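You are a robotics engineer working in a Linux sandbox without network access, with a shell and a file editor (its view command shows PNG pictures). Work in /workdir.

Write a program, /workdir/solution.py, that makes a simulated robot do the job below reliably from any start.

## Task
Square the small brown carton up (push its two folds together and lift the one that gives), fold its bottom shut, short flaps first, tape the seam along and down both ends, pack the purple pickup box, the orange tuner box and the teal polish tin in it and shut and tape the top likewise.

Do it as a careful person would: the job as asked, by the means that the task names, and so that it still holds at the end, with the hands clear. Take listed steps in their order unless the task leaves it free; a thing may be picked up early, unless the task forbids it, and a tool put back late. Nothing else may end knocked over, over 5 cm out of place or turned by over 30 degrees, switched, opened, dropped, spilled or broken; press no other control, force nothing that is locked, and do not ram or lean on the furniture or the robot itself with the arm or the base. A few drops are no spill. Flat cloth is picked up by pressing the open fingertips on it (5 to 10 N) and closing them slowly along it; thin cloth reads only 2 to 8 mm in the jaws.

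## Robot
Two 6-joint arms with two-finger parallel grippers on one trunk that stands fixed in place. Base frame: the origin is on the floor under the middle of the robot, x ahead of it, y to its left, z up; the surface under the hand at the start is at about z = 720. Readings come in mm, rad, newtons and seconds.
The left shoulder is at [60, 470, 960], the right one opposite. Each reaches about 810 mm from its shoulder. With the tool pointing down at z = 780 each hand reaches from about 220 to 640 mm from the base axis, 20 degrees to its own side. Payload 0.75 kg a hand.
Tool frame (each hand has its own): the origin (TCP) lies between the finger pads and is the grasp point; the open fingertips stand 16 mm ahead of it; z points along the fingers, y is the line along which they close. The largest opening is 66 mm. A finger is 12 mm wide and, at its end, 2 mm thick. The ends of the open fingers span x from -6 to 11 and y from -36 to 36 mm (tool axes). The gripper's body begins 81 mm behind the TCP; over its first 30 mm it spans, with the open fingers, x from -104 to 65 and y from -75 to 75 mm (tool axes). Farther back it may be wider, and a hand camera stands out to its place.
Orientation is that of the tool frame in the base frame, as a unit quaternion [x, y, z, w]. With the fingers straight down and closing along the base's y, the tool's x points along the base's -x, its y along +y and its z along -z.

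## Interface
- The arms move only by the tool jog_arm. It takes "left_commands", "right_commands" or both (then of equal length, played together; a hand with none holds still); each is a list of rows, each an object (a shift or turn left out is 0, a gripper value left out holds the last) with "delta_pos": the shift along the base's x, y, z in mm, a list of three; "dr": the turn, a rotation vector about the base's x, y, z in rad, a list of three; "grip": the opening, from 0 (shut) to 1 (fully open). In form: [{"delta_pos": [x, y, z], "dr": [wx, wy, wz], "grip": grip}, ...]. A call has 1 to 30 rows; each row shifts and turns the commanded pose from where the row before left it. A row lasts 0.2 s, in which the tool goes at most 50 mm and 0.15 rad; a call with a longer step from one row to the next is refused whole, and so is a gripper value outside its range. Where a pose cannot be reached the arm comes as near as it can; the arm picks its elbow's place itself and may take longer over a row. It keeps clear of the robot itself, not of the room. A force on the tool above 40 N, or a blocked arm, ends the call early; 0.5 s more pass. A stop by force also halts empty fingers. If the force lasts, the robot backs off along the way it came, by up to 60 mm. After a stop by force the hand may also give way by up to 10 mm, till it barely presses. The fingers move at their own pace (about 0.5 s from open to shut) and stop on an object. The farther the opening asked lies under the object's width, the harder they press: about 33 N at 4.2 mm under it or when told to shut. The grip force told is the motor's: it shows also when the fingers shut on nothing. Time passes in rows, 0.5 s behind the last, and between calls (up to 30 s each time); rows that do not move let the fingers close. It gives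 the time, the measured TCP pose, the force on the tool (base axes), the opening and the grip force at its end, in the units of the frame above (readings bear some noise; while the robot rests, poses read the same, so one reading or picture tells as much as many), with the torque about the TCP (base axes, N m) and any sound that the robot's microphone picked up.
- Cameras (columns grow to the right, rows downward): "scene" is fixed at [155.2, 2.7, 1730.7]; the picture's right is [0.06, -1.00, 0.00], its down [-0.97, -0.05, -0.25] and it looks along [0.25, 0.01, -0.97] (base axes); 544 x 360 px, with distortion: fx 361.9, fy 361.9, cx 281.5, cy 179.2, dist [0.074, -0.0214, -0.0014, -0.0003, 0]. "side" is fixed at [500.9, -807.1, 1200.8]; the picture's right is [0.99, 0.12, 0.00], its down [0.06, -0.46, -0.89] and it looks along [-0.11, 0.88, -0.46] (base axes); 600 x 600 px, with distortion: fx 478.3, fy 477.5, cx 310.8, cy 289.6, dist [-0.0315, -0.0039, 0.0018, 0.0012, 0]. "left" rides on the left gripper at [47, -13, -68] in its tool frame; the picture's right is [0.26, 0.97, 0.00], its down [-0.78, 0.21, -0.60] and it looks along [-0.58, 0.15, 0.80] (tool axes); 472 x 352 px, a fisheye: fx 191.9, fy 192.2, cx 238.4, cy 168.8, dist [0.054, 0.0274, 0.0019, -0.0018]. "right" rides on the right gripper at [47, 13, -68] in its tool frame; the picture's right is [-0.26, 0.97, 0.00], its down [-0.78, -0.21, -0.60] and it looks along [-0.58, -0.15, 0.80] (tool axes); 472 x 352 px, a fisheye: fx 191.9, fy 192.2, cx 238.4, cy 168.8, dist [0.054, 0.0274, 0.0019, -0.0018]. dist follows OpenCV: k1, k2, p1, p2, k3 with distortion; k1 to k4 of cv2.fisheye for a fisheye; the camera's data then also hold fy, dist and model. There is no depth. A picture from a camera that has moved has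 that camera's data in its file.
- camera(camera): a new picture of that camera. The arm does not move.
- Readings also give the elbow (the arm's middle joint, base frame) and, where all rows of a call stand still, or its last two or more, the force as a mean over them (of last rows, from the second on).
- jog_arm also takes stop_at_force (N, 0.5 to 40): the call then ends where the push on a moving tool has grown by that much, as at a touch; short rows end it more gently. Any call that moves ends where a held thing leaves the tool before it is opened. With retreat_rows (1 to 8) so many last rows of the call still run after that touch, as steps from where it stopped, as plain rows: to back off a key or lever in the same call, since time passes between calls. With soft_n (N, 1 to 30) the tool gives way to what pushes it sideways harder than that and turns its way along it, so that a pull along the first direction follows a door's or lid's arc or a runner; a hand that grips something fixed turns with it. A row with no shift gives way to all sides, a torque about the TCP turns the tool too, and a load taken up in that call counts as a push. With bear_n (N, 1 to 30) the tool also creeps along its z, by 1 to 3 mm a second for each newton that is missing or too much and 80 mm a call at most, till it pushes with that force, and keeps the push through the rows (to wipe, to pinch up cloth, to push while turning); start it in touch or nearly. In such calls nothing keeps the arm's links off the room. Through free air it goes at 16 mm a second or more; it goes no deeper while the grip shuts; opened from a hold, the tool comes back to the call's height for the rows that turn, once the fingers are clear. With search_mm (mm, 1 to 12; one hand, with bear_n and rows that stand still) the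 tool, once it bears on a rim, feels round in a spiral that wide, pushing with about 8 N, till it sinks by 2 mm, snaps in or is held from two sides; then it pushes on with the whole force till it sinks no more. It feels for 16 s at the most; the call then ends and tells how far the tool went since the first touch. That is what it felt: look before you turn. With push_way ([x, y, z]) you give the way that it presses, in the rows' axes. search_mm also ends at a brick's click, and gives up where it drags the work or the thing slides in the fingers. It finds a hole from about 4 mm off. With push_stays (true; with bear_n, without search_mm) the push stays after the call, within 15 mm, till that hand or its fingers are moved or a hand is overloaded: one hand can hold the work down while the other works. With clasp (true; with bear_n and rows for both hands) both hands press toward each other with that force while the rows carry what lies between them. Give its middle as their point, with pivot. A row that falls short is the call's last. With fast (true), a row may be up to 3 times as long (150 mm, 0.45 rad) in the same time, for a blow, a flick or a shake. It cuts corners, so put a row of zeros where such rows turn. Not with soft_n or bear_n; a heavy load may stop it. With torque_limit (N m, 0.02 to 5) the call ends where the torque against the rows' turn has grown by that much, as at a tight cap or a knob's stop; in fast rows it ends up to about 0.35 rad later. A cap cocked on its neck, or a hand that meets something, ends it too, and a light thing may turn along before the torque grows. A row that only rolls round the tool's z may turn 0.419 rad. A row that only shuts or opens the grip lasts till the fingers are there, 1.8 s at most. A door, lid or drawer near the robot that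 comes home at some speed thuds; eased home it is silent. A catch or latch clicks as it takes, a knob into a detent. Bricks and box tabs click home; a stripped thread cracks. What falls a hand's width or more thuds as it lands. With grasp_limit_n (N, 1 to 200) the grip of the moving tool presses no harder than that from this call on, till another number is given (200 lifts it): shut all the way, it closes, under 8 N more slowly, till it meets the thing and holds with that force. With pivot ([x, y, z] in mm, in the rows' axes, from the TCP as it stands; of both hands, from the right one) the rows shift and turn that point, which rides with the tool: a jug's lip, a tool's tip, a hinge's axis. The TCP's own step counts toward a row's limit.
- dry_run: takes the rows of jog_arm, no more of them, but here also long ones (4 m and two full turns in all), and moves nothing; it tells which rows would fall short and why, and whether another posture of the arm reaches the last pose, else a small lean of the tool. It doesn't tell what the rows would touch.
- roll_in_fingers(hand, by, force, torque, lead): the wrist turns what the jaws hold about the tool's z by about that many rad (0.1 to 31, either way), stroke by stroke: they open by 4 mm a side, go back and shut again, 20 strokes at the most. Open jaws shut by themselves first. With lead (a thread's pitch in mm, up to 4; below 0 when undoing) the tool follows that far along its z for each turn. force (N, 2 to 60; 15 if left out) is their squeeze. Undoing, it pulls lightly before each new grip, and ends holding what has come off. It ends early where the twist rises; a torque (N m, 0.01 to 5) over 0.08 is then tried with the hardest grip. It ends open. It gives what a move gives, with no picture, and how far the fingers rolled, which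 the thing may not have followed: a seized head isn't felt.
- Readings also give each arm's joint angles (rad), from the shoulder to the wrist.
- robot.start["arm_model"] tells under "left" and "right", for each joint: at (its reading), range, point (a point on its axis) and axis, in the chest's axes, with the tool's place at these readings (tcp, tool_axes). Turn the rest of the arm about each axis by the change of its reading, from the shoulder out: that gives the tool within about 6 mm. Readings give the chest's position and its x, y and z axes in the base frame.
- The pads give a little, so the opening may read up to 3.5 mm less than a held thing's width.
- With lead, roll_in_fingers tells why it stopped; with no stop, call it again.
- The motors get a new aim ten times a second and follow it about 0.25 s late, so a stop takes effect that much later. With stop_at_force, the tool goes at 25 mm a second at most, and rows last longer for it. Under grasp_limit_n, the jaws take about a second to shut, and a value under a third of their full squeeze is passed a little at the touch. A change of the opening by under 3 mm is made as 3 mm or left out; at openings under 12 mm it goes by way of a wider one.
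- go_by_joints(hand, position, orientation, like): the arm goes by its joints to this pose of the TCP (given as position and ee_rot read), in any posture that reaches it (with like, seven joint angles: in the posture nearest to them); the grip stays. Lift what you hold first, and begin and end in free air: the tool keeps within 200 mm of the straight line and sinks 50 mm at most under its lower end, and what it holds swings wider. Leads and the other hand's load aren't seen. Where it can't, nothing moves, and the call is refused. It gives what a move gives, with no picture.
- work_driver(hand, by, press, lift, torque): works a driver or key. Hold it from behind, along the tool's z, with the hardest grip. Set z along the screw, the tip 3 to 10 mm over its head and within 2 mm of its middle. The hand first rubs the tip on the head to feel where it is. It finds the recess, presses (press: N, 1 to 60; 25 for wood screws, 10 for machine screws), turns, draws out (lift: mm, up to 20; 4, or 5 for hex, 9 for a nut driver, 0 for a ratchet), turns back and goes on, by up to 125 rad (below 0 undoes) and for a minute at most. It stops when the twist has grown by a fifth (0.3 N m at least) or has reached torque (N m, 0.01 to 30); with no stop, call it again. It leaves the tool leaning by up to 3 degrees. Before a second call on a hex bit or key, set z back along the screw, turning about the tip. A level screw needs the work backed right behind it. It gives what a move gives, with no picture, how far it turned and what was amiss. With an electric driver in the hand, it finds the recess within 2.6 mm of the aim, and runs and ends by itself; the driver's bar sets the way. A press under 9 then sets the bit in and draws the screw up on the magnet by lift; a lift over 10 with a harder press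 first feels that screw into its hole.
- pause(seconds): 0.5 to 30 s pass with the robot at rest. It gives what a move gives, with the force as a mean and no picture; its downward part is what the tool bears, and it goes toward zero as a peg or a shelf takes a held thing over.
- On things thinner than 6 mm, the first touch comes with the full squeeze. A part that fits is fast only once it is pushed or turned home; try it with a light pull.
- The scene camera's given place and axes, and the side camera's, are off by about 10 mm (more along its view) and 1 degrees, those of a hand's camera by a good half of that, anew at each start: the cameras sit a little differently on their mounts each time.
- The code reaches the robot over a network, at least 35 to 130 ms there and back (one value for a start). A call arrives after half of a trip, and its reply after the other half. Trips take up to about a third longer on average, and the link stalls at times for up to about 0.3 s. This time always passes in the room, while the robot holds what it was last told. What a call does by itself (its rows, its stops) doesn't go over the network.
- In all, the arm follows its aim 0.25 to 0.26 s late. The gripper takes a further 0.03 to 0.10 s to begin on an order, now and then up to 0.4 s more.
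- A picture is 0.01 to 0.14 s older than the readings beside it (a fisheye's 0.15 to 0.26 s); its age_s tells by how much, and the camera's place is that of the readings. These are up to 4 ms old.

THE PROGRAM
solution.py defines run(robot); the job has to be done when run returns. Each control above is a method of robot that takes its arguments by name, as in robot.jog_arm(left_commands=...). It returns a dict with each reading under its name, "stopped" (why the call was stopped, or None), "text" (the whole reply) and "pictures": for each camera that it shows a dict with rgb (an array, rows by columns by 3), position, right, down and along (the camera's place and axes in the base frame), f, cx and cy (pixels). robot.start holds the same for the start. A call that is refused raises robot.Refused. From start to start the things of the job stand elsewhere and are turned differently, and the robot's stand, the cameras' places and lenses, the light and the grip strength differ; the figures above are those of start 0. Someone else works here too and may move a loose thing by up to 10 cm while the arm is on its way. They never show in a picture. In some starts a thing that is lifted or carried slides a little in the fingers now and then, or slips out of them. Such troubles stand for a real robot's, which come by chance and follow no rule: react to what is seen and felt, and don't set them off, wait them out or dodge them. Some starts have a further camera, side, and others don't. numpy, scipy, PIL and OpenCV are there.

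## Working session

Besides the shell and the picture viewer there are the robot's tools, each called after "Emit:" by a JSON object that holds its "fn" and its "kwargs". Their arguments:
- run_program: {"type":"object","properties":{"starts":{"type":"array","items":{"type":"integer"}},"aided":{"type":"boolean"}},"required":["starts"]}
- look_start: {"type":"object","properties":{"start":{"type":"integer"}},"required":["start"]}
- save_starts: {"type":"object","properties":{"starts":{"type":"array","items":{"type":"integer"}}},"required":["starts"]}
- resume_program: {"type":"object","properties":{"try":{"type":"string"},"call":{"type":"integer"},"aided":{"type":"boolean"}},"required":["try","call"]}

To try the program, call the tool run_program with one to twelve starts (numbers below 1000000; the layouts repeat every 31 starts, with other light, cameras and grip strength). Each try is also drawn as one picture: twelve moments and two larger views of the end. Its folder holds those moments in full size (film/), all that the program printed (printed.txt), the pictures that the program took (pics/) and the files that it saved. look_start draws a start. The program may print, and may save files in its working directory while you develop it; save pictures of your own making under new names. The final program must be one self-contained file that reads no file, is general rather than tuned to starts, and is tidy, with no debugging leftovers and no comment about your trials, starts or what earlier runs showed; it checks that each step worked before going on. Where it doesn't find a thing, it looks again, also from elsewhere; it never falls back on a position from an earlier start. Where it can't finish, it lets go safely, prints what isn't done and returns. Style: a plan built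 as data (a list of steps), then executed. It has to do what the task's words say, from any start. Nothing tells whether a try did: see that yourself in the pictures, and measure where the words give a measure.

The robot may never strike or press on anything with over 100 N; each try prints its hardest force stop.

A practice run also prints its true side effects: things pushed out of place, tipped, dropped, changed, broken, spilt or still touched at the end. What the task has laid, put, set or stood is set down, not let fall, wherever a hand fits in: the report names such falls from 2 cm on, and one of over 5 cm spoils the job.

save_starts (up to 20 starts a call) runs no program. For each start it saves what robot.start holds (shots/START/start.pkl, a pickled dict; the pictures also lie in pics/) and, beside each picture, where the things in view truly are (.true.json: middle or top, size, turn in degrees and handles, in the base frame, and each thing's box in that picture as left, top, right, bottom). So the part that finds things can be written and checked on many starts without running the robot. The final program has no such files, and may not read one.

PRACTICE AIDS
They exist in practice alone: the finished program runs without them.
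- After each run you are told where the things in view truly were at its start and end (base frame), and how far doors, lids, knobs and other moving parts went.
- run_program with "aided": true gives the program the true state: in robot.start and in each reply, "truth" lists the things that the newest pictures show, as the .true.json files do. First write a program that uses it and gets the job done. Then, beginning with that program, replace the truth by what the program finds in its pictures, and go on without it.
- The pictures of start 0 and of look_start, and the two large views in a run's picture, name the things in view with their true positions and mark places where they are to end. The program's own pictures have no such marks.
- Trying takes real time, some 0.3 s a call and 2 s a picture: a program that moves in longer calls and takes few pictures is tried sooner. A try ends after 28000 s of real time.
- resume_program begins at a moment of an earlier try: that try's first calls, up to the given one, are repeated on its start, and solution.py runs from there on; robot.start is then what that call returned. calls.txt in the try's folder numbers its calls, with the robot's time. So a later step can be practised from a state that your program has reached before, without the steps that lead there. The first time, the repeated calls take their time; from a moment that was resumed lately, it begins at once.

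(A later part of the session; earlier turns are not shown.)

```bash
cd /workdir; wc -l src/*.py; cat mk.sh; cat dev/x.py | head -20; cat src/b_arm.py
```

```text
    90 src/a_geometry.py
   363 src/b_arm.py
   256 src/c_vision.py
   268 src/d_things.py
   271 src/e_sight.py
   226 src/f_job.py
   262 src/g_square.py
   195 src/h_flaps.py
   341 src/i_tape.py
   259 src/j_pack.py
   112 src/k_fallen.py
    85 src/y_plan.py
   136 src/z_dev.py
  2864 total
#!/bin/bash
cd /workdir; cat src/[a-z]_*.py dev/x.py > solution.py; python3 -m py_compile solution.py
def probe(job):
    c = job.carton
    for hand in job.hands:
        for k, (du, dv, toward, tilt) in enumerate(((0, 0, 0, 0), (-80, 40, -60, 20), (60, -60, 60, 24), (40, 70, 0, 10))):
            job.park()
            p = at_height(c.middle, TABLE + 9) + c.axes[:, 0] * du + c.axes[:, 2] * dv
            pose = Pose.touching(p, aim(toward * hand.side * -1 if k == 2 else toward * hand.side, tilt), TIP, 40)
            try: job.reach(hand, [pose + Z * 60, pose], 'carton')
            except Trouble: continue
            job.settle({hand: pose + Z * 40}); job.settle({hand: pose + Z * 11})
            s0, r0 = hand.sent, hand.reading
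            job.shift({hand: -Z * 2.5}, speed=12); s1, r1 = hand.sent, hand.reading
            job.shift({hand: -Z * 22}, speed=12, stop_at_force=3); text = job.reply['stopped']; s2, r2, f2 = hand.sent, hand.reading, hand.force
            job.wait(1); r3 = hand.reading
            job.send({hand: [s0 + Z * 29]}); job.send({hand: [s0 + Z * d for d in np.linspace(25, 0, 4)]})
            log(hand.name, 'o0', s0.p - r0.p, 'o1', s1.p - r1.p, 'touch', r2.p - r0.p, 'f', f2.round(), 'crept', r3.p - r2.p, 'belief', s2.p - r2.p, 'ERR', hand.reading.p - r0.p, turn_between(r0.R, hand.reading.R))
            hand.goal = hand.at; job.shift({hand: Z * 60})
    log(text)
PLAN[1:] = [('probe', probe)]


# ---------------------------------------------------------------------------------------------------------------------
# The arms: kinematics, bulk and motion. Poses are true ones; the joints' zero errors are taken out on the way in and out.
# ---------------------------------------------------------------------------------------------------------------------
UPPER_ARM, FOREARM, WRIST, ELBOW_SET = 305.9, 300.0, 199.8, 0.1965
LOWEST, HIGHEST = vec(-3.0, -1.76, 0.09, -3.0, -1.78, -3.0), vec(3.0, 1.168, 3.05, 3.0, 2.145, 3.0)
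STIFFNESS = vec(75, 265, 227, 40, 120, 11) * 1000
FRICTION = np.radians([0.2, 0.73, 0.5, 0.2, 0.2, 0.2])
JAWS = 66.0
TIP, TIP_LOW, TIP_HIGH = vec(2.5, 0, 16), vec(9, 0, 16), vec(-4, 0, 16)
PLATE = Box(vec(-60, 0, 777), np.eye(3), vec(480, 1300, 114))


class Trouble(Exception):
    """A step went wrong in a way that a fresh attempt may mend."""


@dataclass
class Pose:
    """A pose of the tool, with the opening in mm and the force that it is to exert at a point of the tool."""
    p: np.ndarray
    R: np.ndarray
    gap: float = None
    force: np.ndarray = (0, 0, 0)
    contact: np.ndarray = (0, 0, 0)

    @classmethod
    def touching(cls, point, R, contact=TIP, gap=None, force=(0, 0, 0)):
        return cls(point - R @ contact, R, gap, force, contact)

    def __add__(self, shift):
        return replace(self, p=self.p + shift)

    def back(self, distance):
        return self + -self.R[:, 2] * distance

    def point(self, local=None):
        return self.p + self.R @ (self.contact if local is None else local)

    def toward(self, other, share):
        """The pose so far along the straight way of the other's point of contact."""
        a, b = self.point(other.contact), other.point()
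        return Pose.touching(a + (b - a) * share, rotation(turn_between(self.R, other.R) * share) @ self.R, other.contact,
                             other.gap, np.multiply(self.force, 1 - share) + np.multiply(other.force, share))

    def turned(self, axis, angle, about):
        return replace(self, p=about + turn(axis, angle) @ (self.p - about), R=turn(axis, angle) @ self.R)


def in_step(paths, speed, spin):
    """Each hand's poses row by row, so that all reach their next pose together. The first pose is where it stands."""
    rows = {hand: path[:1] for hand, path in paths.items()}
    for i in range(1, max(map(len, paths.values()))):
        legs = {hand: (rows[hand][-1], path[min(i, len(path) - 1)]) for hand, path in paths.items()}
        seconds = max(max(norm(b.p - a.p) / speed, norm(turn_between(a.R, b.R)) / spin,
                          norm(np.subtract(b.force, a.force)) * 2 / speed) for a, b in legs.values())
        count = max(1, int(np.ceil(seconds / 0.2 - 0.01)))
        for hand, (a, b) in legs.items():
            rows[hand] += [a.toward(b, share) for share in np.arange(1, count + 1) / count]
    return rows


def spin(axis, angles):
    """Matrices of turns, in radians, about the y axis (1) or the z axis (2)."""
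    i, j = (axis + 1) % 3, (axis + 2) % 3
    m = np.zeros(np.shape(angles) + (3, 3))
    m[..., axis, axis], m[..., i, i], m[..., j, j] = 1, np.cos(angles), np.cos(angles)
    m[..., j, i], m[..., i, j] = np.sin(angles), -np.sin(angles)
    return m


def gripper_parts(gap, side):
    """Corner points, in the tool's axes, of the fingers, the rail, the two cameras and the motor."""
    def block(xs, ys, zs):
        return list(product(xs, ys, zs))

    fingers = [sum((block((2.5 - w, 2.5 + w), (s * gap / 2, s * (gap / 2 + t)), [z])
                    for z, w, t in ((16, 6.5, 2), (-17, 17, 12), (-50, 28, 22), (-81, 28, 30))), []) for s in (1, -1)]
    mount = [(x, y, z) for x, z in ((-101, -96), (-63, -113), (-111, -117), (-73, -140), (-30, -140)) for y in (-22, 22)]
    return [np.array(part, float) for part in (
        *fingers, block((-35, 35), (-75, -25, 25, 75), (-81, -111)), mount,
        block((29, 65), (-13 * side - 18, -13 * side + 18), (-50, -86)), block((-32, 32), (-35, 35), (-125, -170)))]


class Hand:
    adrift = True  # dev
    def __init__(self, name):
        self.name, self.side = name, 1 if name == 'left' else -1
        self.shoulder = vec(60, 470 * self.side, 960)
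        self.zero_error, self.mount_error, self.bias, self.sag = np.zeros(6), np.zeros(6), np.zeros(3), np.zeros(3)
        self.reading = self.at = self.joints = self.force = self.gap = None
        self.goal = self.sent = self.aim = self.lag = self.adrift = None
        self.holds = self.held = self.source = None

    def read(self, reply):
        def value(key):
            return np.array(reply[f'{self.name}_{key}'], float)

        self.reading = Pose(value('position'), Rotation.from_quat(value('ee_rot')).as_matrix())
        self.joints = value('joint angles')[[0, 1, 3, 4, 5, 6]] + self.zero_error
        self.force, self.gap = value('ft_force'), float(value('opening'))
        true, told = self.pose(self.joints), self.pose(self.joints - self.zero_error)
        self.at = Pose(self.reading.p + true.p - told.p - self.bias, true.R @ told.R.T @ self.reading.R)

    def halt(self, sent=None):
        """Go on from where the hand stands, after a move that did not run to its end and left its command in doubt."""
        self.goal, self.sent, self.aim, self.lag, self.adrift = self.at, sent or self.reading, self.joints, np.zeros(6), True

    @property
    def miss(self):
        """How far the point of contact lies from where it was sent."""
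        return self.at.point(self.goal.contact) - self.goal.point()

    @property
    def load(self):
        return self.held.boxes() if self.held else []

    def learn(self, error):
        """Take the readings to be off by so much more, as a touch or a look has shown."""
        self.bias, self.at, self.goal = self.bias + error, self.at + -error, self.goal + -error

    def links(self, q):
        """Elbow, wrist, TCP and the axes of forearm, wrist and tool at the joint angles."""
        base = spin(2, -self.side * q[..., 0])
        elbow = self.shoulder + (base @ spin(1, q[..., 1] + ELBOW_SET))[..., 2] * UPPER_ARM
        forearm = base @ spin(1, q[..., 1] + q[..., 2])
        wrist, rolled = elbow + forearm[..., 2] * FOREARM, forearm @ spin(2, -self.side * q[..., 3])
        tool = rolled @ spin(1, q[..., 4]) @ spin(2, -self.side * q[..., 5])
        return elbow, wrist, wrist + tool[..., 2] * WRIST, forearm, rolled, tool

    def pose(self, q):
        links = self.links(q)
        return Pose(links[2], links[5])

    def span(self, pose):
        """How far the wrist is from the shoulder. Near its full stretch of 606 mm the arm grows slack."""
        return norm(pose.back(WRIST).p - self.shoulder)

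    def solve(self, places, axes, flipped):
        """Joint angles for a run of poses, with the wrist bent one way or the other, and the reach left over in mm."""
        w = places - axes[..., 2] * WRIST - self.shoulder
        toward, span = np.arctan2(w[:, 1], w[:, 0]), norm(w)
        bend = np.arccos(np.clip((span ** 2 - UPPER_ARM ** 2 - FOREARM ** 2) / (2 * UPPER_ARM * FOREARM), -1, 0.995))
        lift = np.arctan2(norm(w[:, :2]), w[:, 2]) - np.arctan2(FOREARM * np.sin(bend), UPPER_ARM + FOREARM * np.cos(bend))
        m = (spin(2, toward) @ spin(1, lift + bend)).transpose(0, 2, 1) @ axes
        s = -1 if flipped else 1
        q = np.column_stack([-self.side * toward, lift - ELBOW_SET, bend + ELBOW_SET,
                             -self.side * np.arctan2(s * m[:, 1, 2], s * m[:, 0, 2]),
                             s * np.arccos(np.clip(m[:, 2, 2], -1, 1)),
                             -self.side * np.arctan2(s * m[:, 2, 1], -s * m[:, 2, 0])])
        return np.unwrap(q, axis=0), 600 - span

    def joints_near(self, pose, near):
        options = [self.solve(pose.p[None], pose.R[None], flipped)[0][0] for flipped in (False, True)]
        return min((near + wrap(q - near, 2 * np.pi) for q in options), key=lambda q: np.abs(q - near).sum())

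    def track(self, poses, flipped):
        """The joint angles along the poses, and the least room that they leave to a joint's end or a wild swing."""
        q, spare = self.solve(np.array([pose.p for pose in poses]), np.array([pose.R for pose in poses]), flipped)
        told = q - self.zero_error
        jump = np.abs(np.diff(q, axis=0, prepend=q[:1])).max()
        return q, min((told - LOWEST).min(), (HIGHEST - told).min(), spare.min() / 100, 0.7 - jump)

    def bulk(self, q, gap=JAWS):
        """Points on the gripper, its load and the forearm for each row of joint angles, and how thick each is."""
        elbow, wrist, tcp, _, _, tool = self.links(q)
        local = np.concatenate(gripper_parts(gap, self.side) + [box.corners() for box in self.load])
        arm = [wrist + (elbow - wrist) * share for share in np.linspace(0, 1, 6)]
        points = np.concatenate([tcp[:, None] + local @ tool.transpose(0, 2, 1), np.stack(arm, 1)], 1)
        return points, np.r_[np.zeros(len(local)), np.full(6, 42)]

    def clearance(self, q, boxes, gap=JAWS):
        """How near the arm comes to any of the boxes, for each row of joint angles."""
        points, thick = self.bulk(q, gap)
        return np.min([(box.distance(points) - thick).min(1) for box in [PLATE, *boxes]], axis=0)

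    def boxes(self, q=None):
        """The gripper, its load and the forearm as obstacles for the other arm."""
        elbow, wrist, tcp, forearm, _, tool = self.links(self.joints if q is None else q)
        parts = [Box((part.max(0) + part.min(0)) / 2, np.eye(3), np.ptp(part, axis=0))
                 for part in gripper_parts(20 if self.held else JAWS, self.side)]
        return [Box(tcp + tool @ box.middle, tool @ box.axes, box.size) for box in parts + self.load] + [
            Box((elbow + wrist) / 2, forearm, vec(80, 80, FOREARM + 80))]

    def give(self, q, goal):
        """How far the soft joints yield to the goal's force and to the weight of the load."""
        elbow, wrist, _, forearm, rolled, tool = self.links(q)
        axes = [-self.side * Z, forearm[:, 1], forearm[:, 1], -self.side * forearm[:, 2], rolled[:, 1], -self.side * tool[:, 2]]
        pivots = np.array([self.shoulder, self.shoulder, elbow, wrist, wrist, wrist])
        moments = np.cross(goal.point() - pivots, goal.force)
        if self.held:
            moments += np.cross(goal.point(self.held.middle) - pivots, Z * self.held.weight)
        return (moments * axes).sum(1) / STIFFNESS

    def commands(self, goals):
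        """What to ask for so that the arm passes through the goals with their forces, despite softness and friction."""
        q, asked = self.joints, []
        for goal in goals:
            q = self.joints_near(goal + (self.bias + self.sag), q)
            aim = q + self.give(q, goal)
            self.goal, self.aim, self.lag = goal, aim, np.clip(self.lag + 8 * (aim - self.aim), -FRICTION, FRICTION)
            told = aim + self.lag - self.zero_error
            asked.append(replace(self.pose(told + np.clip(told.clip(LOWEST, HIGHEST) - told, -0.06, 0.06)), gap=goal.gap))
        return asked


class Rig:
    """Both arms. Moves take a dict from a hand to a pose or a list of poses."""

    def __init__(self, robot):
        self.robot, self.left, self.right = robot, Hand('left'), Hand('right')
        self.hands, self.reply, self.sounds = (self.left, self.right), robot.start, ''
        for hand in self.hands:
            hand.read(robot.start)
            hand.halt()

    def other(self, hand):
        return self.right if hand is self.left else self.left

    def call(self, name, **arguments):
        reply = getattr(self.robot, name)(**arguments)
        if 'left_position' in reply:
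            self.reply = reply
            for hand in self.hands:
                hand.read(reply)
        self.sounds += ' '.join(re.findall(r'heard: (.*)', reply['text']))
        return reply

    def wait(self, seconds):
        self.call('pause', seconds=seconds)

    def send(self, commands, **options):
        """Play commanded poses, a row each. True if a touch that was asked for ended the move."""
        rows = in_step({hand: [hand.sent, *poses] for hand, poses in commands.items()}, 245, 42)
        for first in range(0, len(rows[next(iter(rows))]) - 1, 30):
            parts = {hand: poses[first:first + 31] for hand, poses in rows.items()}
            reply = self.call('jog_arm', **options, **{f'{hand.name}_commands': [
                {'delta_pos': (b.p - a.p).tolist(), 'dr': np.radians(turn_between(a.R, b.R)).tolist(),
                 **({} if b.gap is None else {'grip': float(np.clip(b.gap / JAWS, 0, 1))})}
                for a, b in zip(part, part[1:])] for hand, part in parts.items()})
            short = re.search(r'out of reach[^\n]*?row (\d+)', reply['text'])
            touched = re.search(r'row (\d+).*as was asked', reply['stopped'] or '')
            brushed = re.search(r'row (\d+) \((\w+) hand.*left the tool', reply['stopped'] or '')
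            if brushed and not getattr(self, brushed[2]).holds:
                for hand in parts:
                    hand.sent, hand.adrift = hand.reading, True
                return self.send({hand: poses[first + int(brushed[1]):] for hand, poses in rows.items()}, **options)
            for hand, part in parts.items():
                if touched:
                    a, b = part[int(touched[1]) - 1:][:2]
                    way = unit(b.p - a.p)
                    hand.halt(Pose(a.p + way * ((hand.reading.p - a.p) @ way), b.R))
                elif f'{hand.name} hand out of reach' in reply['text']:
                    hand.halt()
                elif short:
                    hand.halt(part[int(short[1])])
                else:
                    hand.sent = part[-1]
            if touched:
                return True
            if reply['stopped']:
                for hand in self.hands:
                    hand.halt()
            if reply['stopped'] or short:
                raise Trouble(reply['stopped'] or 'a pose was out of reach')
        return False

    def move(self, goals, speed=150, spin=35, **options):
        paths = {hand: [hand.goal, *(poses if isinstance(poses, list) else [poses])] for hand, poses in goals.items()}
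        return self.send({hand: hand.commands(rows[1:]) for hand, rows in in_step(paths, speed, spin).items()}, **options)

    def shift(self, shifts, **options):
        return self.move({hand: replace(hand.goal + by, gap=None, force=(0, 0, 0)) for hand, by in shifts.items()}, **options)

    def grip(self, gaps, **options):
        self.send({hand: [replace(hand.sent, gap=gap)] for hand, gap in gaps.items()}, **options)

    def let_go(self, hand, gap):
        hand.holds = hand.held = None
        self.grip({hand: gap})

    def settle(self, goals, within=2.0, rounds=2, **options):
        """Move, then take up the sag that the readings show."""
        self.move(goals, **options)
        for _ in range(rounds):
            off = {hand: replace(hand.goal, gap=None) for hand in goals if norm(hand.miss) > within}
            if not off:
                break
            for hand in off:
                hand.sag = np.clip(hand.sag - hand.miss, -30, 30)
            self.move(off)

    def release(self, *hands):
        """Stop pushing, and stay where the hands are."""
        for hand in hands:
            hand.sag = np.zeros(3)
        self.move({hand: hand.at for hand in hands}, speed=60)

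    def touch(self, hand, way, expected, beyond=12, force=3):
        """Feel along the way for something that should lie so far ahead. A stop well short of it is only friction."""
        start = hand.at.p
        for _ in range(3):
            self.shift({hand: way * 2.5}, speed=12)
            if not self.shift({hand: way * (expected + beyond - (hand.at.p - start) @ way)}, speed=12, stop_at_force=force):
                return False
            if (hand.at.p - start) @ way > expected - 8:
                break
            force += 1.5
        return True

    def feel(self, hand, pose, way=-Z):
        """Move on till the hand touches as it would in the pose, and learn from that where it is."""
        if not self.touch(hand, way, (pose.p - hand.at.p) @ way):
            raise Trouble(f'the {hand.name} hand does not touch where it should')
        hand.learn(way * ((hand.at.p - pose.p) @ way))

    def routes(self, hand, goal, boxes):
        """Ways by the joints to the goal's joint angles, with the shoulder drawn back more or less, the best first."""
        boxes, found = [*boxes, *self.other(hand).boxes(), Box(vec(500, 0, TABLE - 50), np.eye(3), vec(2e3, 3e3, 100))], []
        for lifts in product((0, 0.14, 0.3, 0.5), repeat=2):
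            stops = [q - vec(0, lift, 0, 0, 0, 0) for q, lift in zip((hand.joints, goal), lifts)]
            legs = [np.linspace(a, b, int(np.abs(b - a).max() / 0.09) + 2)
                    for a, b in zip([hand.joints, *stops], [*stops, goal])]
            room = hand.clearance(np.concatenate(legs), boxes)
            gone = np.cumsum(np.abs(np.diff(np.concatenate(legs), axis=0, prepend=[hand.joints])).max(1))
            wanted = np.minimum(np.minimum(room[0] - 4 + gone * 60, room[-1] - 4 + (gone[-1] - gone) * 60), 40)
            flips = stops[0][4] * stops[1][4] < 0
            fault = max(0, (wanted - room).max(), flips * (70 - hand.clearance(legs[1], boxes).min()) / 2)
            found.append((fault + 4 * sum(lifts), fault, flips, legs))
        return [route[1:] for route in sorted(found, key=lambda route: route[0])]

    def by_joints(self, hand, joints):
        """Leave the way to the robot, after which the commanded pose is known exactly. False if it finds none."""
        told = joints - hand.zero_error
        pose = hand.pose(told)
        try:
            reply = self.call('go_by_joints', hand=hand.name, position=pose.p.tolist(),
                              orientation=Rotation.from_matrix(pose.R).as_quat().tolist(), like=np.insert(told, 2, 0).tolist())
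        except self.robot.Refused:
            return False
        hand.halt(None if reply['stopped'] else pose)
        if reply['stopped']:
            raise Trouble(reply['stopped'])
        hand.adrift = False
        return True

    def swing(self, hand, goal, boxes, gap=None, speed=220):
        """Go through free air to the goal's joint angles."""
        hand.learn(-hand.bias)
        hand.sag, hand.goal = np.zeros(3), hand.at
        for fault, flips, legs in self.routes(hand, goal, boxes)[:6]:
            if fault > 28:
                break
            out, across, back = [[replace(hand.pose(q), gap=gap) for q in leg[1:]] for leg in legs]
            if not flips:
                self.move({hand: out + across + back}, speed, 40)
                return
            self.move({hand: out}, speed, 40)
            if self.by_joints(hand, legs[1][-1]):
                self.move({hand: back}, speed, 40)
                return
        raise Trouble(f'the {hand.name} arm finds no free way')
```

```bash
cd /workdir; cat src/f_job.py
```

```text
# ---------------------------------------------------------------------------------------------------------------------
# What is known of the bench, and the moves and looks that all steps share
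# ---------------------------------------------------------------------------------------------------------------------
PARK = (285, 552, 1090, 20, 10, 0)
LOOKOUTS = [(450, 200, 920, -80, 50, 160), (280, -30, 940, 10, 25, -5), (330, 100, 970, -30, 20, 0),
            (420, 220, 920, -125, 35, -35), (270, -30, 930, 20, 50, -130), (260, 290, 920, -80, 30, -25)]


def posture(hand, row):
    """Joint angles for a row of x, y, z, azimuth, tilt and roll of the left hand; mirrored for the right one."""
    x, y, z, toward, tilt, roll = row
    return hand.track([Pose(vec(x, y * hand.side, z), aim(toward * hand.side, tilt, roll * hand.side))], False)[0][0]


def lack(have, ample):
    """A cost that is 0 where there is ample room and 1 where there is none."""
    return max(0.0, 1 - have / ample) ** 2


def strain(hand, poses, boxes):
    """The cost of following the poses past the boxes, and the joint angles to begin with."""
    options, steps = [], in_step({hand: poses}, 200, 50)[hand]
    hardest = int(np.argmax([norm(pose.force) for pose in steps]))
    for flipped in (False, True):
        q, room = hand.track(steps, flipped)
        cost = lack(room, 0.2) + 0.02 * (flipped != (hand.joints[4] < 0))
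        if cost < 30:
            stretch = norm(hand.pose(q[hardest] + hand.give(q[hardest], steps[hardest])).p - hand.pose(q[hardest]).p)
            cost += lack(62 - stretch, 12) + lack(hand.clearance(q, boxes, max(pose.gap or 0 for pose in poses)).min(), 25)
        options.append((cost, q[0]))
    return min(options, key=lambda option: option[0])


def room_for(thing, boxes):
    """How far the thing keeps off the boxes, seen from above."""
    corners = np.array([box.corners() for box in thing.boxes()])[:, BOX_EDGES]
    points = corners[:, :, :1] + (corners[:, :, 1:] - corners[:, :, :1]) * np.linspace(0, 1, 5)[:, None]
    return min(replace(box, size=box.size + Z * 400).distance(points).min() for box in boxes)


def descend(cost, values, steps):
    """Values near the given ones at which the cost is low, by trying ever shorter steps along each of them."""
    values = np.array(values, float)
    best = cost(values)
    for size in (1, 0.5, 0.25):
        for _ in range(6):
            tries = [values + step * size for step in np.concatenate([np.diag(steps), -np.diag(steps)])]
            costs = [cost(attempt) for attempt in tries]
            if min(costs) >= best:
                break
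            best, values = min(costs), tries[int(np.argmin(costs))]
    return best, values


def minimise(cost, *ranges):
    """The least cost and its values, from the best few points of a grid."""
    starts = sorted(product(*ranges), key=cost)[:3]
    return min((descend(cost, start, [(r[1] - r[0]) / 2 for r in ranges]) for start in starts), key=lambda found: found[0])


class Job(Rig):
    calibrated, gun_astray = True, False  # dev
    def __init__(self, robot):
        super().__init__(robot)
        self.errors = {name: np.zeros(6) for name in ('scene', 'side') if name in robot.start['pictures']}
        self.things, self.leaflet, self.calibrated = {}, [], False
        self.gun_home, self.gun_left, self.gun_astray = None, None, False

    @property
    def carton(self):
        return self.things['carton']

    def resting(self, *but):
        """The things that no hand holds."""
        return [thing for name, thing in self.things.items() if name not in (*but, self.left.holds, self.right.holds)]

    def obstacles(self, *but):
        return self.leaflet + [box for thing in self.resting(*but) for box in thing.boxes()]

    def views(self, *hands, fixed=None):
        """New pictures from the hands' cameras and from those that stand still."""
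        if hands:
            self.wait(0.5)
        return [view_of(self.call('camera', camera=name)['pictures'][name], name, self.hands, self.errors.get(name))
                for name in [*(self.errors if fixed is None else fixed), *(hand.name for hand in hands)]]

    def go(self, hand, joints, gap=JAWS):
        """Go through free air to the joint angles, round the carton rather than between its flaps."""
        self.swing(hand, joints, self.obstacles() + [thing.hull() for thing in self.resting() if isinstance(thing, Carton)], gap)

    def park(self, *hands):
        for hand in hands or self.hands:
            if np.abs(posture(hand, PARK) - hand.joints).max() > 0.15:
                self.go(hand, posture(hand, PARK))
            if hand.adrift:
                self.by_joints(hand, posture(hand, PARK))

    def reach(self, hand, poses, *touched):
        """Go to the first pose in a posture from which the hand can follow the rest."""
        cost, q = strain(hand, poses, self.obstacles(*touched))
        if cost > 2.5:
            raise Trouble(f'the {hand.name} hand has no room for its next move')
        self.go(hand, q, poses[0].gap)

    def grasp(self, hand, what, least, most, force=200):
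        self.grip({hand: 0}, grasp_limit_n=force)
        if not least < hand.gap < most:
            raise Trouble(f'the {what} is not between the fingers')
        hand.holds = what

    def effort(self, paths, *touched):
        boxes = self.obstacles(*touched)
        return sum(strain(hand, poses, boxes)[0] for hand, poses in paths.items())

    def both(self, pairs):
        """Paths for the two hands from pairs of poses."""
        return {hand: list(poses) for hand, poses in zip(self.hands, zip(*pairs))}

    def look(self, name, views, guesses=(), radius=0, angle=0):
        """Bring a thing's place up to date, searching so far round the guesses. False if it is not seen there."""
        guesses = list(guesses or [self.things[name]])
        if radius:
            afar, yaws = [view for view in views if not view.hand], np.arange(-angle, angle + 1, 3)
            peaks = sorted((peak for guess in guesses for peak in sweep(guess, afar, radius, yaws)), key=lambda peak: -peak[0])
            guesses = guesses[:1] + [guess for _, guess in peaks[:5]]
        (found,), result = best_fit(guesses, views, self.resting(name, 'board'))
        seen = result.match > (0.4 if name == 'carton' and self.calibrated else 0.3) and result.count > 12
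        if seen:
            self.things[name] = found
        self.noted(name, found, result)
        return seen

    def see(self, name, *guesses):
        """Find a thing again, with the hands out of the way."""
        self.park()
        views = self.views()
        if not any(self.look(name, views, guesses, radius, angle) for radius, angle in ((39, 15), (126, 36), (220, 90))):
            raise Trouble(f'the {name} is not where or as it should be')
        return self.things[name]

    def check(self, name, *hands):
        """A last look at a thing from the hands that are about to touch it."""
        before = self.things[name]
        if not self.look(name, self.views(*hands)) or norm(self.things[name].middle - before.middle) > 20:
            raise Trouble(f'the {name} has moved')
        return self.things[name]

    def noted(self, *what):
        pass

    def find(self, name, thing, around, radius):
        """Look for a thing that lies flat: with the hands parked, then from elsewhere, and at last farther round."""
        def all_views():
            self.park()
            yield self.views(self.right if name == 'gun' else self.left)
            for hand, row in product(self.hands, LOOKOUTS[1:3]):
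                self.park(self.other(hand))
                self.go(hand, posture(hand, row))
                yield self.views(hand, fixed=())

        tried = []
        for views in all_views():
            if self.spot_in(views, name, thing, around, radius):
                return
            tried.append(views)
        if not any(self.spot_in(views, name, thing, around, 2.5 * radius) for views in tried):
            raise Trouble(f'the {name} is not to be seen')

    def find_again(self, name):
        """Find a box, the tin or the gun near its last place, on the board or beside it."""
        self.find(name, self.things[name], self.things[name].middle, 170)
        thing, (board,) = self.things[name], self.things['board'].boxes()
        if name in goods():
            raised = board.distance(at_height(thing.middle, board.middle[2])) < 0
            self.things[name] = replace(thing, middle=thing.laid().middle + Z * board.size[2] * raised)
            self.park()
            self.look(name, self.views(self.left))
        return self.things[name]

    def masked(self, view, name):
        """The view without the other things, which might be taken for the named one."""
        view = copy(view)
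        view.usable = view.usable.copy()
        for box in self.obstacles(name, 'board', *(goods() if name == 'board' else ())):
            view.leave_out(box.corners(), 0)
        return view

    def spot_in(self, views, name, thing, around, radius):
        """Whether the thing shows by its colours in any of the views from above, and then by its edges in all of them."""
        guesses = [guess for view in views if view.name != 'side' for guess in spot(thing, self.masked(view, name), around, radius)]
        return bool(guesses) and self.look(name, views, guesses)


def survey(job):
    """Find all things, and learn from them where the cameras and the fingertips truly are."""
    job.things.clear()
    job.park()
    fixed = job.views()
    job.leaflet = find_leaflet(fixed[0])
    wanted = [('carton', flat_carton(), vec(400, -150, 0), 280), ('board', order_board(), vec(420, 200, 0), 280),
              *((name, thing, vec(420, 200, 0), 330) for name, thing in goods().items())]
    for name, *search in wanted:
        if not job.spot_in(fixed[:1], name, *search):
            job.find(name, *search)
            job.park()
    views = list(fixed)
    for hand in job.hands:
        for row in LOOKOUTS:
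            job.go(hand, posture(hand, row))
            views += job.views(hand, fixed=())
        job.park(hand)
    marks = ['carton', 'board', 'purple box', 'orange box']
    fitted, offs = calibrate([job.things[name] for name in marks], views, job.hands)
    if fixed[0] not in offs or min(sum(view.hand is hand for view in offs) for hand in job.hands) < 4:
        raise Trouble('the pictures do not agree with each other')
    job.errors = {view.name: offs[view] for view in fixed if view in offs}
    job.things.update(zip(marks, fitted))
    job.calibrated = True
    views = job.views()
    for name, *search in wanted:
        if name not in marks or not job.look(name, views):
            job.find(name, *search)
    job.find('gun', Gun(vec(0, 0, TABLE + 29), np.eye(3)), vec(420, -470, 0), 240)
    job.gun_home = job.gun_left = job.things['gun']
```

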